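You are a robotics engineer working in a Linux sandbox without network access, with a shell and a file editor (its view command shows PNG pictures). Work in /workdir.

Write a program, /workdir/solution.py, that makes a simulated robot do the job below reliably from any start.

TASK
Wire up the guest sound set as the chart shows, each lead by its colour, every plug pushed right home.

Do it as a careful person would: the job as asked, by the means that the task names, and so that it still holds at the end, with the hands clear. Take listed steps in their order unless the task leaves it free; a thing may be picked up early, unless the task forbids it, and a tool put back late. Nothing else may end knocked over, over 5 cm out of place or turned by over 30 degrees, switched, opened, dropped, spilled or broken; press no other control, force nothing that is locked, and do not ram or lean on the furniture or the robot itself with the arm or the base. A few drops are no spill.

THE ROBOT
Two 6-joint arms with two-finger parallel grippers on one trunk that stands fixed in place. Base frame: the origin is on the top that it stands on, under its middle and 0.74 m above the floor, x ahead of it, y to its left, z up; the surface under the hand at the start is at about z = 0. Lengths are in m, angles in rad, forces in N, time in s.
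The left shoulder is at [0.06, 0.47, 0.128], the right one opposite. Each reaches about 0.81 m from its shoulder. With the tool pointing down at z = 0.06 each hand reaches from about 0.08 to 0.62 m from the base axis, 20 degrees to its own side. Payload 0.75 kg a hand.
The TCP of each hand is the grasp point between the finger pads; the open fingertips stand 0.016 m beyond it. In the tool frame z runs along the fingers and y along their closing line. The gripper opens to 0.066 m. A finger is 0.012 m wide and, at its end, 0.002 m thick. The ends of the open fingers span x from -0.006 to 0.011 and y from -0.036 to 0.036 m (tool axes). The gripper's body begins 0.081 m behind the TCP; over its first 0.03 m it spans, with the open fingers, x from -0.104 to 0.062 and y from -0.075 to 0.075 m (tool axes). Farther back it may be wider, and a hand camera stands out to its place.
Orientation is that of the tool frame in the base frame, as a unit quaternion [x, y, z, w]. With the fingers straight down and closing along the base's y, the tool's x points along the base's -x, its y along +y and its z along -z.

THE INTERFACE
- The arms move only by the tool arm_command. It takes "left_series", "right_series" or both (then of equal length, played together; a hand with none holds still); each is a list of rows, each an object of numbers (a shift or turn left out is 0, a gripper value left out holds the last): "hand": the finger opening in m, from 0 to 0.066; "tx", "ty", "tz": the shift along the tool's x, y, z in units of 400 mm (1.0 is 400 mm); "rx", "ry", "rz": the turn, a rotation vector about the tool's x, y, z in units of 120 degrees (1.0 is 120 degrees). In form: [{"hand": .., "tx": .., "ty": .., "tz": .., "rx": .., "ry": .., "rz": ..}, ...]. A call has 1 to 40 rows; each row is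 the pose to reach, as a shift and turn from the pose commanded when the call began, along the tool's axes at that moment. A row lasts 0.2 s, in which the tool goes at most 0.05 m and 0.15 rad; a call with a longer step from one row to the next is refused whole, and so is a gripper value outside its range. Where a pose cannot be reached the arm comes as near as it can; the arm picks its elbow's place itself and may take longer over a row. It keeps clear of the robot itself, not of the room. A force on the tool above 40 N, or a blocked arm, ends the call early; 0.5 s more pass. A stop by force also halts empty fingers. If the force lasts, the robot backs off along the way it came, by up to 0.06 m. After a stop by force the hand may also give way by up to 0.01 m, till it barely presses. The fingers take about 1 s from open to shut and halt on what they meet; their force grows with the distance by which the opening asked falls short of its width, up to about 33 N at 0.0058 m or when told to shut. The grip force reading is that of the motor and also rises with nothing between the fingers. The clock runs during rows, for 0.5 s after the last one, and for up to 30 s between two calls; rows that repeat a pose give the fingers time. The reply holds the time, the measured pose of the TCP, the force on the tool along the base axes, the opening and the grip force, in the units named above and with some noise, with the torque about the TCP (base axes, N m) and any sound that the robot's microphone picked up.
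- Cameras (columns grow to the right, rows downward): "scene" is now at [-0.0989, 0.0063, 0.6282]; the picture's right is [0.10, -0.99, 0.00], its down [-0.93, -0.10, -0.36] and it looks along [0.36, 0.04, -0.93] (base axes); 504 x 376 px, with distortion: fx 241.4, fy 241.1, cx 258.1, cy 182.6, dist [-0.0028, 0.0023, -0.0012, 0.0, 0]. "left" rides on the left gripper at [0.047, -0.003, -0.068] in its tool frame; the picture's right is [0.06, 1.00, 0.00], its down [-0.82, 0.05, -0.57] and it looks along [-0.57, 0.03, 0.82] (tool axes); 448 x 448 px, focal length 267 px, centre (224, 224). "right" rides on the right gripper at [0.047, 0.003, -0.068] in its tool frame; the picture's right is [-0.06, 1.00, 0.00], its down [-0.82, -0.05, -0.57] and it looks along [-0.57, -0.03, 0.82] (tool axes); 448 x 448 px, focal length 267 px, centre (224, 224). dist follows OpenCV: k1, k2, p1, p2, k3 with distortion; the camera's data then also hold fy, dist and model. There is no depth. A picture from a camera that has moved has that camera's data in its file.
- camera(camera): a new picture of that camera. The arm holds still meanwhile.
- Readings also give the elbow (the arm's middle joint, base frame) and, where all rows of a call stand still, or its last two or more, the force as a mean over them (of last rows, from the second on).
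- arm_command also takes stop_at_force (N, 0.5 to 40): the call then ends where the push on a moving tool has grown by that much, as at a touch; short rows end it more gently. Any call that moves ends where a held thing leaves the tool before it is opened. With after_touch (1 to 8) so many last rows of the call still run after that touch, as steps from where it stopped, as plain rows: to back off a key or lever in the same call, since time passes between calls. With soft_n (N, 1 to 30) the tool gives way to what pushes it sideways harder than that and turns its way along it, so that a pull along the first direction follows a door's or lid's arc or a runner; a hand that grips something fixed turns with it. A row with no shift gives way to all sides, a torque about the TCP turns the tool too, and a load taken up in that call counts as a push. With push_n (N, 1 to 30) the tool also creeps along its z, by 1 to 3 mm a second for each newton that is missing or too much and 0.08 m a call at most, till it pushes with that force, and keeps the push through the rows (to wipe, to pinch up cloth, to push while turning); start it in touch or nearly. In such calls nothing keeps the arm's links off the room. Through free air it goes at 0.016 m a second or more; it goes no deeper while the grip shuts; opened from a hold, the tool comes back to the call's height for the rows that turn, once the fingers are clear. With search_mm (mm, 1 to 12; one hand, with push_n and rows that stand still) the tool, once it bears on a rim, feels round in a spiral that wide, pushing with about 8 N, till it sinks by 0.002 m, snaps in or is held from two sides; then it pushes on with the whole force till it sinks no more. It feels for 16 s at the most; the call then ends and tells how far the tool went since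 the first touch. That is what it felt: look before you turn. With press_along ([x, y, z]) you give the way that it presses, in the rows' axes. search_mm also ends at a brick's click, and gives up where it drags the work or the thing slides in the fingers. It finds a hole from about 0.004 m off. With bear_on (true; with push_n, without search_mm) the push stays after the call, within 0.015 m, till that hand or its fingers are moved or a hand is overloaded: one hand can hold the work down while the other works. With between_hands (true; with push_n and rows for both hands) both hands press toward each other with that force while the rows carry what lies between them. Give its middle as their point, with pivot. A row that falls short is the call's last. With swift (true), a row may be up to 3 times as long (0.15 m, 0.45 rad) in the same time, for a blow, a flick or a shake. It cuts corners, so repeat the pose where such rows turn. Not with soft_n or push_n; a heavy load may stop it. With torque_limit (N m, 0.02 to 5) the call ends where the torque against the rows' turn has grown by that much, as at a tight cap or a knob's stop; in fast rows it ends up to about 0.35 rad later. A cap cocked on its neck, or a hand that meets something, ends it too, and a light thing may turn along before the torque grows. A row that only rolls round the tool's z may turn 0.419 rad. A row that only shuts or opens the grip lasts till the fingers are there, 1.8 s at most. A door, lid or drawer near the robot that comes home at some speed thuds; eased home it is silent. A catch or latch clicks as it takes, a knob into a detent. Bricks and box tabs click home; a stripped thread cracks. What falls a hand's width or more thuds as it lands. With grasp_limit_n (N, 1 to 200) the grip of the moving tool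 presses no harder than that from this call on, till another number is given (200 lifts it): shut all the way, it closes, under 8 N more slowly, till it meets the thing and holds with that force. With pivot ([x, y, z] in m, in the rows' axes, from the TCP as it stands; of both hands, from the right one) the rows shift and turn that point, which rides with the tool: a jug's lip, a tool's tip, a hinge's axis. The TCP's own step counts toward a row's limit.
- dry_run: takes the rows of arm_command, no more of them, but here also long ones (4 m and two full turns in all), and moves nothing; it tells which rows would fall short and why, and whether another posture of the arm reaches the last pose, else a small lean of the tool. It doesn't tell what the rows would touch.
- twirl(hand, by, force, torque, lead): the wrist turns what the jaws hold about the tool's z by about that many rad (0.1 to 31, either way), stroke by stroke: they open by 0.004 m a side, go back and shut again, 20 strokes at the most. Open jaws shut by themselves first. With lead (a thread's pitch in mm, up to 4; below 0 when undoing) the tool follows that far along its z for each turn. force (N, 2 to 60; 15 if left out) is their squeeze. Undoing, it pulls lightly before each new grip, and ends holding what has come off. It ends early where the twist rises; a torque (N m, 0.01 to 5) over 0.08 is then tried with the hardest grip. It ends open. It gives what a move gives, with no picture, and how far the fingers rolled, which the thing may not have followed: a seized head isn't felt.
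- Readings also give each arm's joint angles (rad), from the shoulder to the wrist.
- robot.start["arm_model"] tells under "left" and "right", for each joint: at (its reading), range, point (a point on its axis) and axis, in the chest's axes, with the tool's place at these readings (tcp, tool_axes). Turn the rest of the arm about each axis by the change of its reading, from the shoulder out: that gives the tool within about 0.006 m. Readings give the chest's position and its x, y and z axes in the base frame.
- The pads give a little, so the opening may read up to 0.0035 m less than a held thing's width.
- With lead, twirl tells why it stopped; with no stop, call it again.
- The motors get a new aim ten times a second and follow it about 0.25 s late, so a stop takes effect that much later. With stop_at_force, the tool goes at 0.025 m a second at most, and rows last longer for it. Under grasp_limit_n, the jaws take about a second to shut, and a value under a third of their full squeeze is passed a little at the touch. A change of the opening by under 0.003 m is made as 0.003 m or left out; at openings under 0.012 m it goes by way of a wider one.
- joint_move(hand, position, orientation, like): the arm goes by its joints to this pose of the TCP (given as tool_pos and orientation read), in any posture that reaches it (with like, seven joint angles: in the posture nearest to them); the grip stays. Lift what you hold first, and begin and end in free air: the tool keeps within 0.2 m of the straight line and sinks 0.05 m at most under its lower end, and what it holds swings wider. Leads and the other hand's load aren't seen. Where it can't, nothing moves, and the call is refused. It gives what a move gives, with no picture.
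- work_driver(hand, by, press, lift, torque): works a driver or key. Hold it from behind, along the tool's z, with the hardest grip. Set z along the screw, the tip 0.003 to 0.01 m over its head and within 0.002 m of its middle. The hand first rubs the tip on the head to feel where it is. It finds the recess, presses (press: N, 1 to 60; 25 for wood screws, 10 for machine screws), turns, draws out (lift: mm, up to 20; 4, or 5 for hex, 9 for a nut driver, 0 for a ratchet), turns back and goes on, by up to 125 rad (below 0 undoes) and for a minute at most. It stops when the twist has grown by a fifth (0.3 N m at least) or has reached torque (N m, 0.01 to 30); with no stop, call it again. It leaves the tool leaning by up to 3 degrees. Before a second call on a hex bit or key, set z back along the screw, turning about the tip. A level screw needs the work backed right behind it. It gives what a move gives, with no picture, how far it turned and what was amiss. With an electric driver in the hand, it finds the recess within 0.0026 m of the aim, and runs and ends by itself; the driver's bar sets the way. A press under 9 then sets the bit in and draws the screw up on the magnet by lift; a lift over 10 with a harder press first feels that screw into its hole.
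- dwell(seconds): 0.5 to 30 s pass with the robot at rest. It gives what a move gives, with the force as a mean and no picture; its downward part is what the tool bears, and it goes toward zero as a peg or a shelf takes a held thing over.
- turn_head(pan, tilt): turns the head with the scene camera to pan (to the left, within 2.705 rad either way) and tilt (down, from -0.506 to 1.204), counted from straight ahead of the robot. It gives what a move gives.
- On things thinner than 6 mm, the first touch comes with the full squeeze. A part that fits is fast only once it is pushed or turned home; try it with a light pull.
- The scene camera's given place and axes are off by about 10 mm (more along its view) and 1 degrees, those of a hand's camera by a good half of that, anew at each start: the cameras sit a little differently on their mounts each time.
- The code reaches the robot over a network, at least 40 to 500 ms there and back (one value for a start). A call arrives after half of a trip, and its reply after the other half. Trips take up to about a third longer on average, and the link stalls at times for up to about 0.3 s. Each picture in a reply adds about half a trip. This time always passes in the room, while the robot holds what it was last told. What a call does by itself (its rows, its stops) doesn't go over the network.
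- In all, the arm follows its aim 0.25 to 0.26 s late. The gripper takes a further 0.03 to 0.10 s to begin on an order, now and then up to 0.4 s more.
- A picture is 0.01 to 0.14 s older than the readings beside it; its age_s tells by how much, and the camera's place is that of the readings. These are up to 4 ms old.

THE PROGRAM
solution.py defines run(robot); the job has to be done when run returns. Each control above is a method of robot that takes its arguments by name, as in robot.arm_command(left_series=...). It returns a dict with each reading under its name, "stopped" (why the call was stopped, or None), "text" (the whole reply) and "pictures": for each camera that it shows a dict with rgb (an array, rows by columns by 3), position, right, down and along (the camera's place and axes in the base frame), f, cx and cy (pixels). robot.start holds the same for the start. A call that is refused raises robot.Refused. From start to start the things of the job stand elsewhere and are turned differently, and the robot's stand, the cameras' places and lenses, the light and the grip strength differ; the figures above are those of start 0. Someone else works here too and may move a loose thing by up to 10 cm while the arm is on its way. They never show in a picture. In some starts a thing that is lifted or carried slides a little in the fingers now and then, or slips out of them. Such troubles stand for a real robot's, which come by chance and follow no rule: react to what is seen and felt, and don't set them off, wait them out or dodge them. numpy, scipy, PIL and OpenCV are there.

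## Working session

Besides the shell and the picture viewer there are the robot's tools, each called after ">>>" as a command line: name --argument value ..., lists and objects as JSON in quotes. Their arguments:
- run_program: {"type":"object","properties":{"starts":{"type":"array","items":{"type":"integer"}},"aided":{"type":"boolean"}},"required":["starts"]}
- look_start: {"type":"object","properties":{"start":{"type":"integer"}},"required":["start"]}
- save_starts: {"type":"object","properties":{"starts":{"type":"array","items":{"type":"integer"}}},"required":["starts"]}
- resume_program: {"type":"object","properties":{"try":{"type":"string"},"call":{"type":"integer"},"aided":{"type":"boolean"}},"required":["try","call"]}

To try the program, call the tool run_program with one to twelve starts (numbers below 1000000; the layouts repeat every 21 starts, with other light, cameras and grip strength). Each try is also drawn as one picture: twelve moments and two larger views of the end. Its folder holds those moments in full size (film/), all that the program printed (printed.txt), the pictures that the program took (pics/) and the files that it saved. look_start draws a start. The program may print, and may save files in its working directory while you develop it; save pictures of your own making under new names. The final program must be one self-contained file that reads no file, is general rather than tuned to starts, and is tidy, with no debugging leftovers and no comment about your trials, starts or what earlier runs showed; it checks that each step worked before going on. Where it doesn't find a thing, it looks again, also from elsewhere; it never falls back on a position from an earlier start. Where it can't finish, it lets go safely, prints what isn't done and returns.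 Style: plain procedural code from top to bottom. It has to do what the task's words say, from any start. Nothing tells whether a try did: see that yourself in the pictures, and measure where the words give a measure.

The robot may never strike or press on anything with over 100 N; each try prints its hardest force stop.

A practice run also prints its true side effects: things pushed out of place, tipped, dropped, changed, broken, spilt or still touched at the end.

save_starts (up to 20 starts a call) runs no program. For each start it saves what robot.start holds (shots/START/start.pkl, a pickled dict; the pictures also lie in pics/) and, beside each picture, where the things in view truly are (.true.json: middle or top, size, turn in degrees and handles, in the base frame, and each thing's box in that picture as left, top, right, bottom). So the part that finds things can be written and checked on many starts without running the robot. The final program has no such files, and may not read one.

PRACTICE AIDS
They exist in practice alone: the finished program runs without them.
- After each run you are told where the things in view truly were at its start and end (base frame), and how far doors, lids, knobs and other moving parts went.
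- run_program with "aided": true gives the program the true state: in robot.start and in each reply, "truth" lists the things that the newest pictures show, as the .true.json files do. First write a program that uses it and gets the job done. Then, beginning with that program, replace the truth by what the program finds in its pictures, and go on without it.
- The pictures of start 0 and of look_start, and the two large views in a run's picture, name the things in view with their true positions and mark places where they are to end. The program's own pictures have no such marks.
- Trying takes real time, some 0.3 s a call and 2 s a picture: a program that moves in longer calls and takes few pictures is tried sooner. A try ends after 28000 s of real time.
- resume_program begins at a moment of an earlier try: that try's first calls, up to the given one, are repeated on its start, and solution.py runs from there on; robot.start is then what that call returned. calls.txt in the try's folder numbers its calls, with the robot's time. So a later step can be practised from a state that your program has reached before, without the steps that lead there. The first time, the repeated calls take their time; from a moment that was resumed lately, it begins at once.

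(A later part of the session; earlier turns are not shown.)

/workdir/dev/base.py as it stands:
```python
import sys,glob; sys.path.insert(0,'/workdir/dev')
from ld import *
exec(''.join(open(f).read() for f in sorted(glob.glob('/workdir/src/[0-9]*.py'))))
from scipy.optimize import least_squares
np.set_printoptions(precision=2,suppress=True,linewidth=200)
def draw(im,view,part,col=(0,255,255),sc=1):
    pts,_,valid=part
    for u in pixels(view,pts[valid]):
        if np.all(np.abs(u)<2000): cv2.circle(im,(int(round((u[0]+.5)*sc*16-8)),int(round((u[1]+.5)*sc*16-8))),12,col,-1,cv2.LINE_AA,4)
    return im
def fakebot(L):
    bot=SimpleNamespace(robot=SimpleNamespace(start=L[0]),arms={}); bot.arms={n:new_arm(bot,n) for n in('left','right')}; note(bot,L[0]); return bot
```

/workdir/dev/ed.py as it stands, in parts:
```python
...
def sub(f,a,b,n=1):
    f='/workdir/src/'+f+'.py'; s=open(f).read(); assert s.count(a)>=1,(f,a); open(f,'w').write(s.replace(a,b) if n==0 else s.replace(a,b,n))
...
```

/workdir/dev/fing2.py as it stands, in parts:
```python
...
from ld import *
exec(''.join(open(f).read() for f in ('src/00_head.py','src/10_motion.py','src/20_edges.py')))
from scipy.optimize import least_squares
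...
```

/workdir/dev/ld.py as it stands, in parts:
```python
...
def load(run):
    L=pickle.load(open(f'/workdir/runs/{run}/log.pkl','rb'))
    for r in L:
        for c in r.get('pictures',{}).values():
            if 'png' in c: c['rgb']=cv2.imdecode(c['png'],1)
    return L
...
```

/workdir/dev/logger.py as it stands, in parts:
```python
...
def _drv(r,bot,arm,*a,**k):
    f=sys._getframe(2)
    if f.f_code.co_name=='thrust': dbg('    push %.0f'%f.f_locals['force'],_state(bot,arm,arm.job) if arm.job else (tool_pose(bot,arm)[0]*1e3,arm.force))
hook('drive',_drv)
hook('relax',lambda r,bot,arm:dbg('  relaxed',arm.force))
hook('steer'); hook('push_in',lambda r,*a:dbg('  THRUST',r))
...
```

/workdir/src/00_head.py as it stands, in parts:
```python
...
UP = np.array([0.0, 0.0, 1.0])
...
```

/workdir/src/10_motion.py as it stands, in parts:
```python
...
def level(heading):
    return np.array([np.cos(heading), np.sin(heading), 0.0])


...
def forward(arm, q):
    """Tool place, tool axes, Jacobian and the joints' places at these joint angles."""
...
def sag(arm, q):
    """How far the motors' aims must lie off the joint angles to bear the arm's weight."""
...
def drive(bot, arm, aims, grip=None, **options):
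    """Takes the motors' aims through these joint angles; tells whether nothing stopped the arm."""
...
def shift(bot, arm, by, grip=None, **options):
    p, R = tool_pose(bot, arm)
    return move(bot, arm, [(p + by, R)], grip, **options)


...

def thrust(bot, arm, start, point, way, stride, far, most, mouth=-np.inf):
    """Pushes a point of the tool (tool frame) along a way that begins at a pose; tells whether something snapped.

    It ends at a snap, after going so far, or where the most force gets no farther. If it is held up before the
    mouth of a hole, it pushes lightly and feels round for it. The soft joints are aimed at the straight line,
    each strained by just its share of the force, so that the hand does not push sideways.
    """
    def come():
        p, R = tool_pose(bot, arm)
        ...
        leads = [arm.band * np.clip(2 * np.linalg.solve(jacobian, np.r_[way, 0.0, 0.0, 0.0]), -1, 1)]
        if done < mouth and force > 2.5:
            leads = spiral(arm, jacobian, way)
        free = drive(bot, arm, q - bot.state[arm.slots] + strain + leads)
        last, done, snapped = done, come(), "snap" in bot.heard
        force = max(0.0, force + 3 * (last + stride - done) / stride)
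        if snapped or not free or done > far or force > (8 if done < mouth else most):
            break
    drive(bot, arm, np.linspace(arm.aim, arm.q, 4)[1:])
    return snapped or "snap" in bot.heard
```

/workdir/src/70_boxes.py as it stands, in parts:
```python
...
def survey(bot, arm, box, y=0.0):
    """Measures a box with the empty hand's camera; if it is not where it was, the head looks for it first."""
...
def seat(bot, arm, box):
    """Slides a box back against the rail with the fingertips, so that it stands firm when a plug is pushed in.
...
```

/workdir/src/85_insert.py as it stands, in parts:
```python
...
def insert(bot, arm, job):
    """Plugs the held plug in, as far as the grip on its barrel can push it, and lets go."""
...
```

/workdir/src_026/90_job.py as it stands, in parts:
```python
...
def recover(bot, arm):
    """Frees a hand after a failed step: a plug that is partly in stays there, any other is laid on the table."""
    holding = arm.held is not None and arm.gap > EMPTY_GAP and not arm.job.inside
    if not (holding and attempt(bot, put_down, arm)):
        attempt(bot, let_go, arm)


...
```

```bash
cd /workdir; cat dev/ld.py; cat > dev/t_offset.py <<'E'
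exec(open('/workdir/dev/base.py').read())
import pickle,os
rows=[]
for d in sorted(glob.glob('/workdir/runs/02[678]_*')+glob.glob('/workdir/runs/031_*')):
    f=d+'/log.pkl'
    if not os.path.exists(f): continue
    L=pickle.load(open(f,'rb'))
    prev=None
    for i,r in enumerate(L):
        b=r.get('bot')
        if b is None or r['call']!='arm_command': prev=b; continue
        for n,arm in b.arms.items():
            if n+'_series' not in r['args']: continue
            if r.get('stopped') and 'blocked' in r['stopped'] and prev is not None:
                pa=prev.arms[n]; row=r['args'][n+'_series'][-1]
                p0,R0=forward(pa,pa.aim+sag(pa,pa.aim))[:2]
                p1=p0+R0@np.array([row['tx'],row['ty'],row['tz']])*.4
                q=arm.q; pm=forward(arm,q+sag(arm,q))[0]
                print('BLOCK',d[-12:],r['n'],n,'before %.1f after %.1f'%(np.linalg.norm(p0-forward(pa,pa.q+sag(pa,pa.q))[0])*1e3,np.linalg.norm(p1-pm)*1e3),'dq',(pa.aim-pa.q)*1000,arm.job and arm.job.colour)
            else:
                off=np.linalg.norm(forward(arm,arm.aim)[0]-forward(arm,arm.q)[0])
                if off>0.05: rows.append((off,d[-12:],r['n'],n,(arm.aim-arm.q)*1000,arm.job and arm.job.colour))
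        prev=b
rows.sort(key=lambda r:-r[0])
for r in rows[:40]: print('%.1f'%(r[0]*1e3),*r[1:])
print([ '%.0f'%(r[0]*1e3) for r in rows if r[-1]][:40])
E
python3 dev/t_offset.py
```

```text
import pickle,cv2,numpy as np,glob
def load(run):
    L=pickle.load(open(f'/workdir/runs/{run}/log.pkl','rb'))
    for r in L:
        for c in r.get('pictures',{}).values():
            if 'png' in c: c['rgb']=cv2.imdecode(c['png'],1)
    return L
def pics(L):
    out=[]; last={}
    for r in L:
        last={**last,**r}
        for n,c in r.get('pictures',{}).items():
            out.append(dict(c,cam=n,tag=r.get('tag',''),truth=r.get('truth'),read=last,n=r.get('n',0)))
    return out
def bgr(c): return np.ascontiguousarray(c['rgb'][...,::-1])
def sheet(ims,cols,path='/workdir/view/m.png',scale=1):
    ims=[cv2.resize(i,None,fx=scale,fy=scale,interpolation=cv2.INTER_CUBIC if scale>1 else cv2.INTER_AREA) if scale!=1 else i for i in ims]
    H=max(i.shape[0] for i in ims);W=max(i.shape[1] for i in ims)
    ims=[cv2.copyMakeBorder(i,0,H-i.shape[0],0,W-i.shape[1],0) for i in ims]
    while len(ims)%cols: ims.append(np.zeros_like(ims[0]))
    cv2.imwrite(path,np.vstack([np.hstack(ims[k:k+cols]) for k in range(0,len(ims),cols)]))
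def up(im): return im[::-1,::-1].copy()
def label(im,s,y=14): cv2.putText(im,str(s),(3,y),0,0.45,(0,0,0),3); cv2.putText(im,str(s),(3,y),0,0.45,(255,255,0),1); return im
BLOCK /026_start28 37 left before 86.9 after 98.4 dq [-129.89    3.13  -16.01  -73.39  -34.86  -12.15] None
BLOCK /026_start29 38 left before 80.4 after 92.4 dq [-126.28   -0.28  -12.2   -58.54   -8.56  -13.84] None
BLOCK /026_start32 41 left before 78.6 after 87.4 dq [-131.47    4.83   -2.79  -65.31  -12.64   -6.68] None
BLOCK /026_start34 36 left before 82.6 after 94.0 dq [-136.      3.96  -10.07  -67.03  -16.26  -15.71] None
BLOCK /026_start35 44 left before 75.2 after 86.8 dq [-125.97   -1.23  -10.12  -54.21   -3.41  -14.96] None
BLOCK /026_start37 38 left before 76.0 after 87.6 dq [-125.46    6.66  -14.15  -60.19  -13.99  -15.91] None
BLOCK /026_start38 39 left before 73.5 after 85.7 dq [-119.8     7.98  -22.28  -57.58    1.73  -11.17] None
BLOCK /026_start40 40 left before 73.7 after 83.5 dq [-123.82    8.18  -15.35  -66.03  -28.89  -10.53] None
BLOCK /027_start11 41 left before 71.2 after 81.5 dq [-121.88    8.76  -14.7   -51.6   -17.58   -0.26] None
BLOCK /027_start13 36 left before 78.4 after 90.2 dq [-126.48    9.34  -25.48  -65.33   -1.92  -12.52] None
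BLOCK /027_start14 44 left before 77.2 after 88.5 dq [-128.92   17.62  -21.92  -62.68  -13.08   -6.44] None
BLOCK /027_start16 38 left before 74.7 after 86.9 dq [-124.63    7.46  -14.85  -54.15  -12.89  -17.08] None
BLOCK /027_start17 40 left before 74.7 after 85.8 dq [-124.66    0.63   -2.7   -59.57  -23.29   -1.46] None
BLOCK /027_start32 41 left before 74.9 after 84.7 dq [-127.54    4.47   -5.14  -57.21  -20.8   -13.85] None
BLOCK /027_start37 39 left before 71.8 after 83.0 dq [-118.24   13.26  -25.67  -54.3    -4.26  -16.6 ] None
BLOCK /027_start38 39 left before 72.3 after 83.8 dq [-119.81    3.27  -16.76  -52.49   -8.41  -16.13] None
BLOCK /027_start40 40 left before 77.1 after 88.3 dq [-129.1     5.61  -16.31  -58.74   -7.54  -16.65] None
BLOCK s/027_start8 38 left before 77.8 after 89.6 dq [-124.31    5.19  -24.18  -51.96  -13.2   -13.66] None
BLOCK 28_start1050 381 right before 89.1 after 92.6 dq [-129.81    5.51   -3.26  -60.2   -24.04    1.35] blue
BLOCK 28_start2101 37 left before 78.2 after 90.2 dq [-126.66    4.76   -3.58  -75.26  -17.98   -5.06] None
BLOCK _start315010 39 left before 81.8 after 93.2 dq [-137.85    4.91  -23.41  -56.68   -4.83  -22.08] None
BLOCK _start420012 42 left before 80.1 after 91.7 dq [-132.77    5.33  -10.6   -69.58  -18.52  -10.2 ] None
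BLOCK 8_start42004 36 left before 82.4 after 93.3 dq [-130.22   -1.56  -10.01  -80.07   -1.46   -5.28] None
BLOCK _start525015 39 left before 76.2 after 87.3 dq [-128.39    3.96   -9.13  -57.96  -15.71   -7.97] None
BLOCK 8_start52505 39 left before 83.1 after 95.2 dq [-128.77    7.54  -23.98  -63.95   -3.6   -20.82] None
BLOCK _start630018 40 left before 73.3 after 83.0 dq [-121.08    3.88  -12.89  -53.56   -5.04  -11.46] None
BLOCK 8_start73507 37 left before 87.8 after 100.4 dq [-128.35   -1.37  -11.44  -76.76  -19.39   -8.85] None
BLOCK /031_start13 36 left before 78.0 after 89.7 dq [-124.73    9.4   -25.71  -66.39    4.24   -9.43] None
BLOCK /031_start13 467 right before 76.5 after 88.2 dq [-121.92    0.26   -2.22  -61.4    -5.     14.56] None
BLOCK /031_start19 40 left before 79.0 after 90.7 dq [-131.23    0.45   -1.86  -63.03  -13.88   -8.78] None
BLOCK /031_start19 470 right before 85.4 after 97.3 dq [-131.69    0.36   -4.23  -70.02   -9.87    0.94] None
BLOCK /031_start19 517 right before 80.2 after 85.1 dq [-127.96    5.48  -16.88  -72.4   -25.34   -1.92] blue
92.7 s/031_start7 39 left [-138.    5.    0.  -82.  -23.   -5.] None
92.7 s/031_start7 189 left [-138.    0.    9.  -83.  -31.   -7.] None
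92.7 s/031_start7 192 left [-138.    0.    9.  -83.  -31.   -7.] None
92.7 s/031_start7 195 left [-138.    0.    9.  -83.  -31.   -7.] None
92.7 s/031_start7 198 left [-138.    0.    9.  -83.  -31.   -7.] None
92.7 s/031_start7 201 left [-138.    0.    9.  -83.  -31.   -7.] None
92.7 s/031_start7 204 left [-138.    0.    9.  -83.  -31.   -7.] None
92.7 s/031_start7 207 left [-138.    0.    9.  -83.  -31.   -7.] None
92.7 s/031_start7 210 left [-138.    0.    9.  -83.  -31.   -7.] None
92.7 s/031_start7 213 left [-138.    0.    9.  -83.  -31.   -7.] None
92.7 s/031_start7 216 left [-138.    0.    9.  -83.  -31.   -7.] None
92.7 s/031_start7 219 left [-138.    0.    9.  -83.  -31.   -7.] None
92.7 s/031_start7 222 left [-138.    0.    9.  -83.  -31.   -7.] None
92.7 s/031_start7 256 left [-138.    0.    9.  -83.  -31.   -7.] None
92.7 s/031_start7 259 left [-138.    0.    9.  -83.  -31.   -7.] None
92.7 s/031_start7 262 left [-138.    0.    9.  -83.  -31.   -7.] None
92.7 s/031_start7 265 left [-138.    0.    9.  -83.  -31.   -7.] None
92.7 s/031_start7 268 left [-138.    0.    9.  -83.  -31.   -7.] None
92.7 s/031_start7 271 left [-138.    0.    9.  -83.  -31.   -7.] None
92.7 s/031_start7 274 left [-138.    0.    9.  -83.  -31.   -7.] None
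92.7 s/031_start7 277 left [-138.    0.    9.  -83.  -31.   -7.] None
92.7 s/031_start7 280 left [-138.    0.    9.  -83.  -31.   -7.] None
92.7 s/031_start7 283 left [-138.    0.    9.  -83.  -31.   -7.] None
92.7 s/031_start7 286 left [-138.    0.    9.  -83.  -31.   -7.] None
92.7 s/031_start7 289 left [-138.    0.    9.  -83.  -31.   -7.] None
92.7 s/031_start7 143 left [-138.    1.    9.  -83.  -31.   -7.] None
92.7 s/031_start7 146 left [-138.    1.    9.  -83.  -31.   -7.] None
92.7 s/031_start7 149 left [-138.    1.    9.  -83.  -31.   -7.] None
92.7 s/031_start7 152 left [-138.    1.    9.  -83.  -31.   -7.] None
92.7 s/031_start7 155 left [-138.    1.    9.  -83.  -31.   -7.] None
92.7 s/031_start7 122 left [-138.    1.    9.  -83.  -31.   -9.] None
92.7 s/031_start7 125 left [-138.    1.    9.  -83.  -31.   -9.] None
92.7 s/031_start7 128 left [-138.    1.    9.  -83.  -31.   -9.] None
92.7 s/031_start7 131 left [-138.    1.    9.  -83.  -31.   -9.] None
92.7 s/031_start7 134 left [-138.    1.    9.  -83.  -31.   -9.] None
92.7 s/031_start7 137 left [-138.    1.    9.  -83.  -31.   -9.] None
92.7 s/031_start7 140 left [-138.    1.    9.  -83.  -31.   -9.] None
92.6 s/031_start7 88 left [-138.    1.    7.  -83.  -31.   -9.] None
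92.6 s/031_start7 70 left [-138.    3.    7.  -83.  -31.   -9.] None
92.6 s/031_start7 73 left [-138.    3.    7.  -83.  -31.   -9.] None
['89', '81', '80', '80', '79', '77', '77', '75', '72', '72', '71', '70', '70', '70', '69', '69', '69', '69', '68', '68', '68', '68', '68', '67', '67', '67', '67', '66', '66', '66', '66', '65', '65', '65', '64', '64', '64', '64', '64', '63']
```

```bash
cd /workdir; cat > dev/t_lag.py <<'E'
exec(open('/workdir/dev/base.py').read())
import pickle,os
rows=[];big=[]
for d in sorted(glob.glob('/workdir/runs/02[678]_*')+glob.glob('/workdir/runs/031_*')):
    f=d+'/log.pkl'
    if not os.path.exists(f) or d.endswith('031_start7'): continue
    L=pickle.load(open(f,'rb'))
    prev=None
    for i,r in enumerate(L):
        b=r.get('bot')
        if b is None or r['call']!='arm_command': prev=b; continue
        for n,arm in b.arms.items():
            if n+'_series' not in r['args'] or prev is None: continue
            pa=prev.arms[n]
            if 'snap' in str(r.get('heard')) and pa.job:
                rows.append((np.abs(arm.aim-pa.q).max(),d[-12:],r['n'],n,pa.job.colour,pa.job.label,pa.force[0]))
            if not r.get('stopped'): big.append((np.abs(arm.aim-arm.q).max(),d[-12:],r['n'],arm.job and arm.job.colour))
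        prev=b
rows.sort(key=lambda r:-r[0])
print(len(rows))
for r in rows[:25]: print('%.0f'%(r[0]*1e3),*r[1:])
big.sort(key=lambda r:-r[0])
print([('%.0f'%(r[0]*1e3),r[3]) for r in big[:60]])
E
python3 dev/t_lag.py; grep -n -B14 -A8 "STOP.*right" runs/028_start1050/dbg.txt | cut -c1-200;  grep -n -B14 -A8 "^.517. STOP" runs/031_start19/dbg.txt | cut -c1-200
```

```text
297
130 /026_start21 348 right blue PHONES -20.4
130 /027_start32 232 left red MIC -22.1
129 8_start63006 404 right blue PHONES -21.3
128 /027_start40 419 right purple USB -26.9
124 /027_start13 374 right blue PHONES -21.8
119 /026_start37 335 right blue PHONES -20.1
119 /031_start13 513 right blue PHONES -20.9
116 /026_start30 395 right blue PHONES -24.3
115 /027_start30 390 right blue PHONES -23.7
115 /027_start32 292 left yellow AUX -24.5
115 _start315010 384 right blue PHONES -20.5
115 8_start63006 460 right purple USB -17.5
114 28_start3152 387 right blue PHONES -18.6
114 _start525015 289 left yellow AUX -25.7
114 /027_start37 369 right blue PHONES -20.4
114 /027_start16 382 right blue PHONES -19.6
111 _start210009 377 right blue PHONES -18.2
109 /026_start34 352 right blue PHONES -18.5
109 28_start1050 430 right purple USB -20.0
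109 /026_start21 434 right purple USB -18.0
109 s/027_start8 207 left red MIC -22.7
109 28_start2101 216 left red MIC -22.9
108 /026_start24 293 right blue IN -26.9
107 /027_start11 407 right blue PHONES -20.8
107 _start525015 437 right blue PHONES -19.2
[('150', None), ('138', None), ('136', None), ('134', None), ('133', None), ('132', None), ('131', None), ('131', None), ('131', None), ('131', None), ('131', None), ('130', None), ('130', None), ('130', 'blue'), ('129', None), ('129', None), ('129', None), ('128', None), ('128', None), ('128', 'blue'), ('128', None), ('127', None), ('126', None), ('126', None), ('126', 'blue'), ('126', None), ('126', None), ('125', None), ('125', None), ('125', None), ('125', None), ('125', 'purple'), ('124', None), ('124', None), ('124', None), ('122', None), ('122', None), ('122', 'purple'), ('122', None), ('121', None), ('121', None), ('121', None), ('121', None), ('121', 'yellow'), ('121', None), ('120', None), ('120', None), ('120', None), ('119', None), ('119', None), ('119', 'blue'), ('118', None), ('118', 'red'), ('117', None), ('117', 'blue'), ('116', 'blue'), ('116', None), ('116', None), ('115', None), ('115', 'blue')]
322-[367]     push 1 tip [ 2.   0.2 -0.1] pad [ 0. -0.] rot [0.1 0.1 0.2] F [ -5.4 -11.7   0.7]
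323-[368]     push 1 tip [ 2.6  0.6 -0.4] pad [ 0.5 -0.4] rot [-0.1  0.   0.1] F [ -7.3 -12.8  -0.4]
324-[369]     push 4 tip [2.8 1.1 0.8] pad [1.  0.8] rot [ 0.  -0.   0.1] F [ -9.  -11.8   1.6]
325-[370]     push 6 tip [2.9 1.4 0.9] pad [1.3 0.8] rot [ 0.1 -0.   0.2] F [-11.2  -8.1   2. ]
326-[371]     push 9 tip [11.   0.4  2.2] pad [0.4 1.6] rot [ 0.4 -0.8 -0. ] F [-12.1 -10.3  -1.7]
327-[372]     push 3 tip [10.8  0.7  1.2] pad [0.5 1. ] rot [-0.3 -0.2  0.3] F [ -8.4 -13.2  -0.1]
328-[373]     push 6 tip [11.   1.3  2.2] pad [1. 2.] rot [-0.2 -0.2  0.3] F [-12.8 -13.3  -0.6]
329-[374]     push 9 tip [12.4  0.3  0.5] pad [0.1 0.3] rot [-0.3 -0.3  0.3] F [-11.2  -5.4   0.1]
330-[375]     push 10 tip [12.5  0.8  0.5] pad [0.5 0.3] rot [-0.2 -0.3  0.3] F [-10.8  -2.6   2.3]
331-[376]     push 13 tip [18.3  0.6  0.5] pad [ 0.2 -0.2] rot [-0.1 -0.8  0.5] F [-14.6  -3.8  -0.7]
332-[377]     push 9 tip [18.6  1.1  0.6] pad [0.8 0. ] rot [-0.4 -0.7  0.4] F [-10.9   2.3   2.3]
333-[378]     push 11 tip [18.1  0.9 -0.2] pad [ 0.5 -0.7] rot [-0.5 -0.6  0.5] F [-11.9   4.    2.8]
334-[379]     push 15 tip [18.6  1.4  0. ] pad [ 0.8 -0.5] rot [-0.5 -0.7  0.6] F [-21.4 -16.3  -2. ]
335-[380]     push 17 tip [20.9  1.2 -0.1] pad [ 0.5 -0.9] rot [-0.6 -1.   0.8] F [-20.7  -8.2  -1.2]
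336:[381] STOP stopped in row 2 (right hand): the arm was blocked; the commanded pose is now the measured one
337-[381]     push 18 tip [21.2  1.5 -0.5] pad [ 0.9 -1.2] rot [-0.5 -0.9  0.8] F [ -3.6 -11.2  -3.8]
338-[382]     push 20 tip [21.2  1.5  0.1] pad [ 0.9 -0.6] rot [-0.5 -0.9  0.7] F [ -3.5 -10.2  -3.6]
339-[382]   THRUST False
340-[384]     push 0 tip [20.7  0.1  0.1] pad [0.1 0.1] rot [-0.7  0.   0.1] F [ -4.8 -10.9   1.2]
341-[385]     push 3 tip [20.6  0.  -0.3] pad [-0.2 -0.2] rot [-0.9  0.1  0.3] F [-10.1 -13.9   2.2]
342-[386]     push 6 tip [21.3 -0.1  0.2] pad [-0.3  0.1] rot [-1.1 -0.2  0.3] F [-12.8 -10.5   3.2]
343-[387]     push 8 tip [21.2 -0.1 -1.3] pad [-0.4 -1.5] rot [-1.  -0.2  0.4] F [-10.9   1.3   6.1]
344-[388]     push 11 tip [21.4  0.3 -0.3] pad [ 0.1 -0.5] rot [-1.  -0.2  0.3] F [-19.2 -14.2   2.5]
429-[503]     push 1 tip [ 3.5 -0.6  0.3] pad [-0.5  0.7] rot [ 0.2  0.5 -0.1] F [-4.2 -4.8 -0.4]
430-[504]     push 1 tip [ 6.5 -0.2  1.6] pad [-0.  2.] rot [ 0.4  0.4 -0.1] F [-3.3 -6.3 -0.1]
431-[505]     push 1 tip [9.  0.3 2. ] pad [0.6 2.3] rot [ 0.5  0.4 -0.3] F [-3.3 -7.2 -1.4]
432-[506]     push 1 tip [9.7 0.3 1.8] pad [0.5 2.2] rot [ 0.3  0.4 -0.2] F [-5.5 -7.7 -1. ]
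433-[507]     push 3 tip [9.5 1.  1.5] pad [0.8 2. ] rot [0.  0.6 0.2] F [-5.2 -2.9  2.1]
434-[508]     push 6 tip [10.6  0.7  1.6] pad [0.5 2.1] rot [-0.1  0.6  0.2] F [-11.8  -9.6   0.1]
435-[509]     push 8 tip [11.8  1.   0.8] pad [0.8 1.2] rot [-0.3  0.4  0.3] F [-13.1  -9.8  -0.4]
436-[510]     push 10 tip [11.8  1.   0.8] pad [0.8 1.2] rot [-0.3  0.4  0.3] F [-12.7  -6.1   0.8]
437-[511]     push 13 tip [13.   1.2  0.5] pad [1.1 0.8] rot [-0.2  0.4  0.2] F [-14.5  -4.9  -0.9]
438-[512]     push 14 tip [16.9  0.6  1.1] pad [0.3 1.1] rot [-0.3 -0.   0.4] F [-17.5  -8.4  -2.6]
439-[513]     push 12 tip [18.3  1.4  0.6] pad [0.8 0.5] rot [-0.3 -0.1  0.7] F [-18.2 -11.2  -2.3]
440-[514]     push 14 tip [18.   1.7  1. ] pad [1.1 1. ] rot [-0.3  0.   0.6] F [-19.5  -9.9  -2.7]
441-[515]     push 17 tip [18.   1.5 -0.1] pad [ 0.9 -0. ] rot [-0.4  0.1  0.6] F [-21.6  -6.5  -1.9]
442-[516]     push 20 tip [19.   1.5 -0. ] pad [0.8 0. ] rot [-0.3  0.   0.8] F [-24.   -5.6  -2.1]
443:[517] STOP stopped in row 2 (right hand): the arm was blocked; the commanded pose is now the measured one
444-[517]     push 22 tip [21.7  0.7  0.8] pad [0.1 0.6] rot [-0.5 -0.3  0.8] F [-0.5 -1.8 -0.1]
445-[518]     push 22 tip [21.7  0.7  0.8] pad [0.1 0.6] rot [-0.5 -0.3  0.8] F [-1.1 -1.9 -0.1]
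446-[518]   THRUST False
447-[519] see_box audio interface False ((21, 28), (6, 6), (0, 0)) 1.0 [329.8  19.5   0.1]
448-[520]     push 0 tip [20.5  0.1 -0.9] pad [-0.  -0.5] rot [-0.8  0.5  0.1] F [-5.4 -9.6  3.1]
449-[521]     push 3 tip [20.4  0.8 -0.4] pad [0.7 0. ] rot [-0.7  0.5  0.2] F [-5.9 -1.4  4.6]
450-[522]     push 6 tip [20.4  0.8 -0.4] pad [0.7 0. ] rot [-0.7  0.5  0.2] F [-11.3  -5.5   3.2]
451-[523]     push 9 tip [20.4  0.7 -1. ] pad [ 0.6 -0.5] rot [-0.7  0.5  0.2] F [-12.6  -2.5   4.5]
```

```bash
cd /workdir; cat dev/ed.py dev/r.py dev/mk.sh dev/sum.sh; cat /tmp/r1.py; for s in 13 19; do echo == $s; grep -E "FAKE|TROUBLE|SHOVE|MOVE|STOP|NO ROUTE|THRUST F|PINCH|PUT|SEAT|RECOVER" runs/031_start$s/dbg.txt | cut -c1-150; done
```

```text
import re
def sub(f,a,b,n=1):
    f='/workdir/src/'+f+'.py'; s=open(f).read(); assert s.count(a)>=1,(f,a); open(f,'w').write(s.replace(a,b) if n==0 else s.replace(a,b,n))
def cut(f,name,new):
    f='/workdir/src/'+f+'.py'; s=open(f).read(); m=re.search(r'^def %s\(.*?(?=^\n\ndef |^\n\n# ---|\Z)'%name,s,re.S|re.M); assert m,(f,name)
    tail=s[m.end():]; new=new.strip('\n')
    open(f,'w').write(s[:m.start()]+(new+'\n'+(tail if tail.strip() else '\n\n') if new else tail.lstrip('\n')))
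def run(robot):
    robot=Spy(robot)
    try:
        bot=snapshot(robot,RUN,CALL); STEP(bot)
    except Exception: dbg('CRASH',traceback.format_exc()); raise
    finally: dump()
#!/bin/bash
cd /workdir; cat src/[0-9]*.py dev/logger.py "$@" > solution.py; python3 -m py_compile solution.py && rm -rf __pycache__
#!/bin/bash
# sum.sh run : short story of a try
grep -E "CHART|lines|SEEK|MOVE|HELD|PUT|TROUBLE|STOP|INSPECT|THRUST|SHOVE|RECOVER|REFUSED|CRASH|NO ROUTE|HEARD" /workdir/runs/$1/dbg.txt | sed -E 's/\[\(array\(//g; s/\), / /g; s/audio interface/IF/; s/ +/ /g' | cut -c1-${2:-130}
RUN,CALL='028_start525015',218
def STEP(bot):
    job=[j for j in bot.jobs if j.label=='AUX'][0]
    for _ in range(3):
        if not attempt(bot, connect, job): recover(bot, job.arm)
        elif job.home: break
    park(bot,job.arm)
== 13
[14] SEAT mic preamp
[26] SEAT audio interface
[36] STOP stopped in row 1 (left hand): the arm was blocked (hand on something outside); the commanded pose is now the m
[40] SEAT jingle player
[61] SEAT headphone amp
[73] SEAT field recorder
[86] *** FAKE jingle
[95] SEAT jingle player
[162] *** FAKE preamp nearer
[164] TROUBLE in watch the mic preamp is not where it was
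[164] RECOVER the mic preamp is not where it was
[168] PUT DOWN [271.9 240.3   9.3]
[172] SEAT mic preamp
[282] *** FAKE drop
[287] TROUBLE in watch the yellow plug is not in the fingers
[287] RECOVER the yellow plug is not in the fingers
[326] *** FAKE recorder
[336] SEAT field recorder
[385] *** FAKE blue plug
[385] TROUBLE in plan_grasp the fingers have no room round the plug
[385] RECOVER the fingers have no room round the plug
[448] *** FAKE interface aside
[450] TROUBLE in watch the audio interface is not where it was
[450] RECOVER the audio interface is not where it was
[454] PUT DOWN [252.3  29.6   6.8]
[458] SEAT audio interface
[467] STOP stopped in row 2 (right hand): the arm was blocked (hand on something outside); the commanded pose is now the 
== 19
[14] SEAT mic preamp
[27] SEAT audio interface
[40] STOP stopped in row 2 (left hand): the arm was blocked (hand on something outside); the commanded pose is now the m
[44] SEAT jingle player
[63] SEAT headphone amp
[74] SEAT field recorder
[87] *** FAKE jingle
[96] SEAT jingle player
[156] *** FAKE preamp nearer
[159] TROUBLE in watch the red plug is not in the fingers
[159] RECOVER the red plug is not in the fingers
[163] PUT DOWN [224.8 149.4  13.2]
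[172] SEAT mic preamp
[286] *** FAKE drop
[292] TROUBLE in watch the yellow plug is not in the fingers
[292] RECOVER the yellow plug is not in the fingers
[333] *** FAKE recorder
[343] SEAT field recorder
[392] *** FAKE blue plug
[394] TROUBLE in grab the blue plug is no longer where it was
[394] RECOVER the blue plug is no longer where it was
[451] *** FAKE interface aside
[453] TROUBLE in steer the blue plug has slid in the fingers
[453] RECOVER the blue plug has slid in the fingers
[457] PUT DOWN [257.9  41.4   7.6]
[461] SEAT audio interface
[470] STOP stopped in row 2 (right hand): the arm was blocked (hand on something outside); the commanded pose is now the 
[517] STOP stopped in row 2 (right hand): the arm was blocked; the commanded pose is now the measured one
[518]   THRUST False
[547] PUT DOWN [138.2   2.6   8.1]
```

```bash
cd /workdir; cat > /tmp/e.py <<'E'
import sys; sys.path.insert(0,'/workdir/dev')
from ed import *
sub('10_motion','''    drive(bot, arm, np.linspace(arm.aim, arm.q, 4)[1:])
    return snapped or "snap" in bot.heard
''','''    return relax(bot, arm, way) or snapped
''')
sub('10_motion','''def thrust(bot, arm, start''','''def relax(bot, arm, way):
    """Takes the strain of a push off the joints; tells whether something snapped meanwhile.

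    Near its limit the robot may drop its aim by itself, so a short step back first shows whether it still pushes.
    """
    strain, heard = arm.aim - arm.q, ""
    if np.abs(strain).max() > 0.11:
        drive(bot, arm, [arm.aim - 0.15 * strain])
        heard = bot.heard
        if arm.force @ way > -7 and np.abs(arm.aim - arm.q).max() > 0.05:
            arm.aim = arm.aim - strain
    drive(bot, arm, np.linspace(arm.aim, arm.q, 4)[1:])
    return "snap" in heard + bot.heard


def thrust(bot, arm, start''')
sub('90_job','''    holding = arm.held''','''    arm.aim = arm.q + np.clip(arm.aim - arm.q, -arm.band, arm.band)
    holding = arm.held''')
E
python3 /tmp/e.py
cat >> dev/logger.py <<'E'

E
sed -i "s/^hook('relax',lambda r,bot,arm:dbg('  relaxed',arm.force))/hook('relax',lambda r,bot,arm,way:dbg('  relaxed',arm.force,(arm.aim-arm.q)*1e3,tool_pose(bot,arm)[0]*1e3))/" dev/logger.py
sed -i "s/    if f.f_code.co_name=='thrust': dbg/    if f.f_code.co_name=='relax': dbg('    back',arm.force,(arm.aim-arm.q)*1e3)\n    if f.f_code.co_name=='thrust': dbg/" dev/logger.py
cat > /tmp/r1.py <<'E'
RUN,CALL='031_start7',36
def STEP(bot):
    arm=bot.arms['left']
    relax(bot,arm,level(0.0))
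    shift(bot, arm, 0.012 * UP - 0.018 * level(0.0))
    survey(bot,arm,bot.boxes['audio interface'])
    seat(bot,arm,bot.boxes['audio interface'])
E
dev/mk.sh dev/r.py /tmp/r1.py
```

```text
(no output)
```

>>> resume_program --try "031_start7" --call 36

```text
start 7: the program ran to its end; ended at 96 s after 18 calls; force stops 0; side effects: none; picture: runs/032_start7/film.png
truly, at the start (base frame, m): yellow lead middle [0.142, 0.188, 0.003]; yellow plug middle [0.189, 0.052, 0.006], turned -153.0 degrees; yellow plug middle [0.226, 0.071, 0.006], turned -152.0 degrees; red lead middle [0.346, 0.276, 0.003]; red plug middle [0.325, 0.126, 0.007], turned -180.0 degrees; red plug middle [0.367, 0.126, 0.007], turned -180.0 degrees; blue lead middle [0.314, -0.194, 0.003]; blue plug middle [0.352, -0.047, 0.007], turned -22.0 degrees; blue plug middle [0.391, -0.063, 0.007], turned -22.0 degrees; purple lead middle [0.192, -0.251, 0.003]; purple plug middle [0.232, -0.115, 0.006], turned -25.0 degrees; purple plug middle [0.27, -0.133, 0.006], turned -25.0 degrees; mic preamp middle [0.464, 0.209, 0.037], turned -84.0 degrees; headphone amp middle [0.467, -0.173, 0.037], turned -90.0 degrees; audio interface middle [0.48, 0.01, 0.039], turned -90.0 degrees; field recorder middle [0.458, -0.311, 0.031], turned -106.0 degrees
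truly, at the end (base frame, m): yellow lead middle [0.142, 0.188, 0.003]; yellow plug middle [0.189, 0.052, 0.006], turned -153.0 degrees; yellow plug middle [0.226, 0.071, 0.006], turned -152.0 degrees; red lead middle [0.346, 0.276, 0.003]; red plug middle [0.325, 0.126, 0.007], turned -180.0 degrees; red plug middle [0.367, 0.126, 0.007], turned -180.0 degrees; blue lead middle [0.314, -0.194, 0.003]; blue plug middle [0.352, -0.047, 0.007], turned -22.0 degrees; blue plug middle [0.391, -0.063, 0.007], turned -22.0 degrees; purple lead middle [0.192, -0.251, 0.003]; purple plug middle [0.232, -0.115, 0.006], turned -25.0 degrees; purple plug middle [0.27, -0.133, 0.006], turned -25.0 degrees; audio interface middle [0.481, 0.01, 0.039], turned -90.0 degrees; headphone amp middle [0.467, -0.173, 0.037], turned -90.0 degrees; mic preamp middle [0.481, 0.209, 0.037], turned -90.0 degrees; wiring chart middle [0.641, 0.002, 0.139], turned -90.0 degrees
```

```bash
cd /workdir; cat runs/032_start7/dbg.txt | cut -c1-200
```

```text
[37]     back [-0.4  0.7  0.6] [-133.5    6.9  -22.6  -69.   -15.5  -15.5]
[38]     back [-1.   2.2 -0.6] [ 0.  0.  0. -1.  0.  0.]
[38]   relaxed [-1.   2.2 -0.6] [ 0.  0.  0. -1.  0.  0.] [409.1  -2.2  40.9]
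[41] see_box audio interface True ((44, 59), (56, 56), (24, 24)) 0.9 [425.7   8.8   0.6]
[41] SEAT audio interface
[43]     push 0 (array([417.6,   9.5,  41.2]), array([-5.6,  7.2,  0. ]))
[44]     push 2 (array([417.7,   6.4,  39.8]), array([-9.3,  7.3, -0.1]))
[45]     push 5 (array([417.7,   6.4,  39.8]), array([-10. ,   5.3,   0.7]))
[46]     push 8 (array([417.8,   6.3,  39. ]), array([-10.4,   1.5,   0.2]))
[47]     push 11 (array([417.6,   4.4,  39.4]), array([-15.5,  -1.1,   0.1]))
[48]     push 14 (array([417.9,   4.4,  39.5]), array([-15.6,  -3.1,   1.4]))
[49]     push 17 (array([417.8,   5.1,  38.3]), array([-22.7,   3.8,   0.2]))
[50] STOP stopped in row 2 (left hand): the arm was blocked (hand on something outside); the commanded pose is now the m
[50]     push 20 (array([416.8,   4. ,  39.2]), array([-1.6,  3.9, -0.2]))
[51]     back [-2.5  2.9 -0.3] [0. 0. 2. 0. 0. 0.]
[51]   relaxed [-2.5  2.9 -0.3] [0. 0. 2. 0. 0. 0.] [417.1   3.5  39.9]
[54] see_box audio interface True ((45, 61), (56, 56), (24, 24)) 0.5 [424.2   8.1   0.5]
```

```bash
cd /workdir; cat src/20_edges.py src/30_fingers.py src/40_world.py
```

```text
# ---------------------------------------------------------------- pictures

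def make_view(picture):
    """A picture with its camera's place: R holds the picture's right, down and viewing direction."""
    rgb = picture["rgb"].astype(np.float32)
    axes = np.column_stack([picture["right"], picture["down"], picture["along"]])
    return SimpleNamespace(rgb=rgb, smooth=cv2.GaussianBlur(rgb, (0, 0), 0.7), f=picture["f"],
                           centre=np.array([picture["cx"], picture["cy"]]) - 0.5,
                           p=np.array(picture["position"], float), R=Rotation.from_matrix(axes).as_matrix())


def pixels(view, points):
    """Where points, given in the camera's own frame, show in the picture."""
    return points[..., :2] / np.maximum(points[..., 2:], 1e-3) * view.f + view.centre


def sample(image, uv):
    uv = uv.astype(np.float32)
    return cv2.remap(image, uv[..., 0], uv[..., 1], cv2.INTER_LINEAR, borderMode=cv2.BORDER_REPLICATE)


def in_picture(view, uv, border=2):
    rows, columns = view.rgb.shape[:2]
    return np.all((uv > border) & (uv < np.array([columns, rows]) - 1 - border), axis=-1)


def find_edges(image, uv, normals, reach, signed):
    """Offset (px) and strength of the best edge on each normal; signed edges fall along it."""
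    steps = np.arange(-reach - 1.5, reach + 1.51, 0.5)
    along = normals[:, ::-1] * [1, -1]
    line = uv[:, None] + steps[:, None] * normals[:, None]
    profile = sum(sample(image, line + k * along[:, None]) for k in (-1.0, 0.0, 1.0)) / 3
    fall = (profile[:, :-2] - profile[:, 2:]).reshape(len(uv), len(steps) - 2, -1)
    slope = np.maximum(fall.sum(2), 0) if signed else np.linalg.norm(fall, axis=2)
    peak = (slope[:, 1:-1] >= slope[:, :-2]) & (slope[:, 1:-1] > slope[:, 2:])
    score = peak * slope[:, 1:-1] * np.exp(-0.5 * (steps[2:-2] / (0.8 * reach + 0.5)) ** 2)
    k, n = score.argmax(1), np.arange(len(uv))
    a, b, c = slope[n, k], slope[n, k + 1], slope[n, k + 2]
    return steps[k + 2] + 0.25 * (a - c) / np.minimum(a - 2 * b + c, -1e-6), np.where(score[n, k] > 0, b, 0.0)


def fit_outline(view, outline, groups, start, prior, reaches, hidden=None):
    """Moves a model's parameters till its outline lies on the picture's edges.

    outline(x) gives, for each group, points and outward normals in the camera's frame and which of them
    count; a group is (image, signed, least edge strength, pixel noise). prior(x) gives further residuals.
    Returns the parameters, their covariance and each group's (points on an edge, points in view).
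    """
    x = np.array(start, float)
    for reach in reaches:
        marks, support = [], []
        for (points, normals, valid), (image, signed, least, noise) in zip(outline(x), groups):
            uv = pixels(view, points)
            normal = unit(pixels(view, points + 1e-4 * normals) - uv + 1e-12)
            valid = valid & in_picture(view, uv) & (points[:, 2] > 0.02)
            if hidden is not None:
                valid &= sample(hidden, uv[None])[0] < 0.01
            offset, strength = find_edges(image, uv, normal, reach, signed)
            weight = valid * np.clip(strength / least - 0.5, 0, 1)
            marks.append((uv + offset[:, None] * normal, normal, weight, np.full(len(uv), noise)))
            support.append((int(np.sum((weight > 0.3) & (np.abs(offset) < 0.5 + noise))), int(valid.sum())))
        goal, normal, weight, noise = (np.concatenate(part) for part in zip(*marks))

        def residuals(y):
            uv = pixels(view, np.concatenate([part[0] for part in outline(y)]))
            return np.r_[((uv - goal) * normal).sum(1) / noise, prior(y)]

        miss = residuals(x)
        jacobian = np.column_stack([(residuals(x + 1e-6 * e) - miss) / 1e-6 for e in np.eye(len(x))])
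        step = np.zeros(len(x))
        for _ in range(5):
            rest = (miss + jacobian @ step)[:len(goal)] * noise
            w = np.r_[weight / (1 + (rest / (0.3 * reach + 0.2)) ** 2) ** 2, np.ones(len(miss) - len(goal))]
            information = jacobian.T @ (jacobian * w[:, None])
            step = -np.linalg.solve(information, jacobian.T @ (w * miss))
        x += step
    return x, np.linalg.inv(information), support


def edge_grain(image, hidden):
    """The edges' directions as doubled angles, so that clutter cancels out."""
    gx, gy = np.atleast_3d(cv2.Sobel(image, -1, 1, 0) / 8, cv2.Sobel(image, -1, 0, 1) / 8)
    grain = np.dstack([(gx * gx - gy * gy).sum(2), 2 * (gx * gy).sum(2)])
    return grain * ((1 - hidden) / ((gx * gx + gy * gy).sum(2) + 0.06))[..., None]


def search_outline(view, grain, outline, mean, cov, count, keep=4):
    """The likeliest few parameter sets, by drawing ever closer round those that lie best on edges."""
    root, rng = np.linalg.cholesky(cov), np.random.default_rng(1)
    points, normals, valid = joined(outline(mean))
    valid = np.flatnonzero(valid & in_picture(view, pixels(view, points), -40))
    valid = valid[::1 + len(valid) // 130]
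    if len(valid) < 10:
        return [mean]
    uv = pixels(view, points[valid])
    normal = unit(pixels(view, (points + 1e-4 * normals)[valid]) - uv + 1e-12)
    want = np.column_stack([normal[:, 0] ** 2 - normal[:, 1] ** 2, 2 * normal[:, 0] * normal[:, 1]])
    slope = np.array([(joined(outline(mean + 1e-3 * column))[0] - points)[valid] / 1e-3 for column in root.T])
    spread = np.sqrt(((pixels(view, points[valid] + 0.01 * slope) - uv) ** 2).sum((0, 2)).mean()) / 0.01
    draws = 1.3 * rng.standard_normal((count, len(mean)))
    for blur in (4.0, 3.0, 2.3, 1.8, 1.4, 1.0):
        field = cv2.copyMakeBorder(cv2.GaussianBlur(grain, (0, 0), blur) * blur, 1, 1, 1, 1, cv2.BORDER_CONSTANT)
        moved = points[valid].astype(np.float32) + np.tensordot(draws.astype(np.float32), slope.astype(np.float32), 1)
        score = (sample(field, pixels(view, moved) + 1) * want).sum((1, 2)) - 0.25 * (draws ** 2).sum(1)
        best = draws[np.argsort(-score)[:200]]
        shake = rng.standard_normal((6000, len(mean))) * rng.uniform(0.3, 3, (6000, 1)) * min(0.3, blur / spread)
        draws = np.vstack([best, np.repeat(best, 30, axis=0) + shake])
    found = [best[0]]
    for draw in best:
        if len(found) < keep and all(np.abs(np.tensordot(draw - other, slope, 1)).max() > 0.004 for other in found):
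            found.append(draw)
    return [mean + root @ draw for draw in found]


def straight_edge(a, b, outward, count):
    """Points from a to b (camera frame) with the normals that show them as an outline."""
    points = a + (b - a) * ((np.arange(count) + 0.5) / count)[:, None]
    normal = unit(np.cross(a, b))
    return points, np.tile(normal * np.sign(normal @ outward), (count, 1)), np.ones(count, bool)


def joined(parts):
    return tuple(np.concatenate(part) for part in zip(*parts))


def circle(centre, u, v, radius, count):
    """A circle in the plane of u and v; its normals lie square to it as the camera sees it."""
    angle = np.arange(count)[:, None] * 2 * np.pi / count
    radial = np.cos(angle) * u + np.sin(angle) * v
    points = centre + radius * radial
    normals = unit(np.cross(points, np.cos(angle) * v - np.sin(angle) * u))
    return points, normals * np.sign((normals * radial).sum(1))[:, None], np.ones(count, bool)


def grazing(a, b, radius):
    """Where the sight grazes a rounded edge, from an eye a and b beyond its two faces; and whether it does."""
    angle = np.arctan2(b, a) + np.sign(a - b) * np.arccos(np.minimum(1.0, radius / np.hypot(a, b)))
    return np.cos(angle), np.sin(angle), (np.cos(angle) > 0.02) & (np.sin(angle) > 0.02)


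def rounded_box(R, t, low, high, radius, counts):
    """The silhouette of a box with rounded edges whose frame is R, t in the camera's frame."""
    low, high, eye, parts = np.add(low, radius), np.subtract(high, radius), -R.T @ t, []
    for axis, count in enumerate(counts):
        i, j = (axis + 1) % 3, (axis + 2) % 3
        si, sj = np.repeat([[-1, -1, 1, 1], [-1, 1, -1, 1]], count, axis=1)
        points, normals = np.empty((4 * count, 3)), np.zeros((4 * count, 3))
        points[:, axis] = low[axis] + (high[axis] - low[axis]) * np.tile(np.arange(count) + 0.5, 4) / count
        points[:, i], points[:, j] = np.where(si > 0, high[i], low[i]), np.where(sj > 0, high[j], low[j])
        cos, sin, seen = grazing(si * (eye[i] - points[:, i]), sj * (eye[j] - points[:, j]), radius)
        normals[:, i], normals[:, j] = si * cos, sj * sin
        parts.append(((points + radius * normals) @ R.T + t, normals @ R.T, seen))
    return joined(parts)


def flanks(R, t, back, front, count):
    """The two sides of a cone round the frame's x; back and front are (x, radius)."""
    eye, slope = -R.T @ t, (front[1] - back[1]) / (front[0] - back[0])
    spread = np.arccos(np.clip((back[1] + slope * (eye[0] - back[0])) / np.hypot(eye[1], eye[2]), -1, 1))
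    angle = np.arctan2(eye[2], eye[1]) + np.repeat([spread, -spread], count)
    x = back[0] + (front[0] - back[0]) * np.tile(np.arange(count) + 0.5, 2) / count
    radial = np.cos(angle)[:, None] * R[:, 1] + np.sin(angle)[:, None] * R[:, 2]
    points = t + x[:, None] * R[:, 0] + (back[1] + slope * (x - back[0]))[:, None] * radial
    return points, radial, np.ones(2 * count, bool)


def rim(R, t, x, way, radius, rounding, count):
    """The silhouette of the rounded end, at x and facing this way, of a cylinder round the frame's x."""
    angle = (np.arange(count)[:, None] + 0.5) * 2 * np.pi / count
    radial, outward = np.cos(angle) * R[:, 1] + np.sin(angle) * R[:, 2], way * R[:, 0]
    points = t + x * R[:, 0] - rounding * outward + (radius - rounding) * radial
    cos, sin, seen = grazing(-(points * radial).sum(1), -points @ outward, rounding)
    normals = cos[:, None] * radial + sin[:, None] * outward
    return points + rounding * normals, normals, seen


def clear_of(part, a, b, radius):
    """The part without the points whose line of sight passes a rod from a to b."""
    rays, rod = unit(part[0]), a + np.linspace(0, 1, 12)[:, None] * (b - a)
    return part[0], part[1], part[2] & ((rod ** 2).sum(1) - (rays @ rod.T) ** 2 > radius ** 2).all(1)


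# ---------------------------------------------------------------- the hand's camera and fingers

def finger_corners(mount, gap, side):
    """A finger's outline, from its far edge round the tip to its near ridge, in the camera's frame."""
    return ((FINGER + [0, gap / 2, 0]) * [1, side, 1] - mount[0]) @ mount[1]


def finger_outline(mount, gap):
    parts = []
    for side in (1, -1):
        far, toe, heel, near = finger_corners(mount, gap, side)
        outward = -(far + near)
        parts += [straight_edge(far, 0.97 * toe + 0.03 * far, outward, 14),
                  straight_edge(0.88 * toe + 0.12 * heel, 0.12 * toe + 0.88 * heel, outward, 6),
                  straight_edge(0.97 * heel + 0.03 * near, near, outward, 14)]
    return joined(parts)


def finger_mask(view, mount, gap, margin=3):
    mask = np.zeros(view.rgb.shape[:2], np.uint8)
    for side in (1, -1):
        far, toe, heel, near = pixels(view, finger_corners(mount, gap, side))
        far, near = toe + 900 * unit(far - toe), heel + 900 * unit(near - heel)
        cv2.fillPoly(mask, [np.round([far, toe, heel, near, far + near - toe]).astype(np.int32)], 1)
    return cv2.dilate(mask, np.ones((2 * margin + 1,) * 2, np.uint8)).astype(np.float32)


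def fit_mount(view, given, gap):
    """The camera's true place and axes in the tool frame, from the outline of the dark fingers; or None."""
    dark = -3.3 * (view.smooth.mean(2) / 100) ** 1.5
    points, normals, _ = finger_outline(given, gap)
    normal = unit(pixels(view, points + 1e-4 * normals) - pixels(view, points))
    grid = np.stack(np.meshgrid(*[np.arange(-0.016, 0.0161, 0.0016)] * 3), -1).reshape(-1, 3)
    uv = pixels(view, points - (grid @ given[1])[:, None])
    contrast = np.clip(sample(dark, uv - 4 * normal) - sample(dark, uv + 4 * normal), -1, 3) * in_picture(view, uv)
    mount_of = lambda x: (given[0] + x[3:], given[1] @ turn(x[:3]))
    x, _, support = fit_outline(view, lambda x: [finger_outline(mount_of(x), gap)], [(dark, True, 0.4, 0.6)],
                                np.r_[0, 0, 0, grid[contrast.sum(1).argmax()]],
                                lambda x: x / np.repeat([0.007, 0.005], 3), (7, 5, 3, 2, 2))
    return mount_of(x) if support[0][0] > 0.6 * support[0][1] > 20 else None


# ---------------------------------------------------------------- where the hands and the boxes are
# One filter holds each joint's offset from its reading and each box's x, y and heading.

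def new_bot(robot):
    bot = SimpleNamespace(robot=robot, jobs=[], overview=None, trouble=None, scene_shift=np.zeros(3),
                          state=np.zeros(12 + 3 * len(BOXES)), cov=np.eye(12 + 3 * len(BOXES)))
    bot.arms = {name: new_arm(bot, name) for name in ("left", "right")}
    bot.boxes = {name: SimpleNamespace(name=name, seated_at=None, slots=12 + 3 * i + np.arange(3), **sizes)
                 for i, (name, sizes) in enumerate(BOXES.items())}
    note(bot, robot.start)
    for arm in bot.arms.values():
        arm.aim = arm.q
        place = forward(arm, np.array([arm.at[0], 0.2, 1.6, 0.0, 1.3, 1.1]))[2][:3]
        loose = np.diag(np.radians([2.0, 2.0, 2.0, 4.0, 2.5, 3.5]) ** -2)
        bot.cov[np.ix_(arm.slots, arm.slots)] = np.linalg.inv(loose + place.T @ place / 0.009 ** 2)
    return bot


def loosen(bot, slots, spread):
    bot.cov[slots, slots] += np.square(spread)


def set_box(bot, box, place, spread):
    bot.state[box.slots] = place
    bot.cov[box.slots, :] = bot.cov[:, box.slots] = 0.0
    loosen(bot, box.slots, spread)


def box_pose(place):
    return np.array([place[0], place[1], 0.0]), turn(UP * place[2])


def socket_pose(bot, box, y):
    p, R = box_pose(bot.state[box.slots])
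    return p + R @ [0.0, y, SOCKET_HEIGHT], R


def camera_pose(arm, q):
    p, R = forward(arm, q)[:2]
    return p + R @ arm.mount[0], R @ arm.mount[1]


def hand_view(bot, arm, picture):
    view = make_view(picture)
    view.q, view.wood, view.hidden = arm.q, arm.wood, finger_mask(view, arm.mount, arm.gap)
    view.p, view.R = camera_pose(arm, true_joints(bot, arm))
    travel = 0.0 if arm.seen_at is None else np.abs(arm.q - arm.seen_at).max()
    loosen(bot, arm.slots, 0.0007 + 0.004 * min(1.0, travel / 0.4))
    arm.seen_at = arm.q
    return view


def look(bot, arm):
    return hand_view(bot, arm, bot.robot.camera(camera=arm.name)["pictures"][arm.name])


def box_outline(box, R, t, plugged=()):
    """Silhouette, socket rings and socket holes of a box whose frame is R, t in the camera's frame."""
    rings, holes = [], []
    for _, y, kind in box.sockets:
        centre, (wide, high) = t + R @ [0.0, y, SOCKET_HEIGHT], KINDS[kind].hole
        rings.append(circle(centre, R[:, 1], R[:, 2], box.ring, 28))
        if KINDS[kind].flat:
            for a, b, count in ((wide * R[:, 1], high * R[:, 2], 6), (0.7 * high * R[:, 2], wide * R[:, 1], 2)):
                holes += [straight_edge(centre + s * b - 0.85 * a, centre + s * b + 0.85 * a, s * b, count) for s in (1, -1)]
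        else:
            holes.append(circle(centre, R[:, 1], R[:, 2], wide, 12))
    body = rounded_box(R, t, [0.0, -box.width / 2, 0.0], [BOX_DEPTH, box.width / 2, box.height], BOX_ROUNDING,
                       (12, int(box.width / 0.006), 10))
    parts = [body, joined(rings), joined(holes)]
    for job in plugged:
        centre = t + R @ [0.0, job.y, SOCKET_HEIGHT]
        parts = [clear_of(part, centre, centre - 0.04 * R[:, 0], job.kind.across[0] + 0.001) for part in parts]
    return parts


def see_box(bot, arm, view, box, draws=3000):
    """Fits a box to a hand's picture and, if it fits, takes that into the filter."""
    slots = np.r_[arm.slots, box.slots]
    mean, cov = bot.state[slots], bot.cov[np.ix_(slots, slots)]
    whiten = np.linalg.inv(np.linalg.cholesky(cov))

    def outline(x):
        (eye, axes), (p, R) = camera_pose(arm, view.q + x[:6]), box_pose(x[6:])
        return box_outline(box, axes.T @ R, axes.T @ (p - eye), [job for job in bot.jobs if job.inside and job.box is box])

    light = view.smooth.mean(2)
    groups = [(view.smooth, False, 9, 1.0), (light, True, 5, 0.5), (-light, True, 8, 0.7)]
    fits = [fit_outline(view, outline, groups, start, lambda x: whiten @ (x - mean), (5, 4, 3, 2, 2), view.hidden)
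            for start in search_outline(view, edge_grain(np.sqrt(view.smooth), view.hidden), outline, mean, cov, draws)]
    x, after, (body, rings, holes) = max(fits, key=lambda fit: sum(2 * hits - count for hits, count in fit[2]))
    view.report = (body, rings, holes, float(np.linalg.norm(whiten @ (x - mean))), outline(x))
    by_sockets = body[0] >= 0.6 * body[1] - 6 and rings[0] + holes[0] >= max(7, 0.55 * (rings[1] + holes[1]))
    if not by_sockets and body[0] < max(45, 0.82 * body[1]):
        return False
    gain = bot.cov[:, slots] @ whiten.T @ whiten
    bot.state = bot.state + gain @ (x - mean)
    bot.cov = bot.cov + gain @ (after - cov) @ gain.T
    view.p, view.R = camera_pose(arm, view.q + x[:6])
    return True
```

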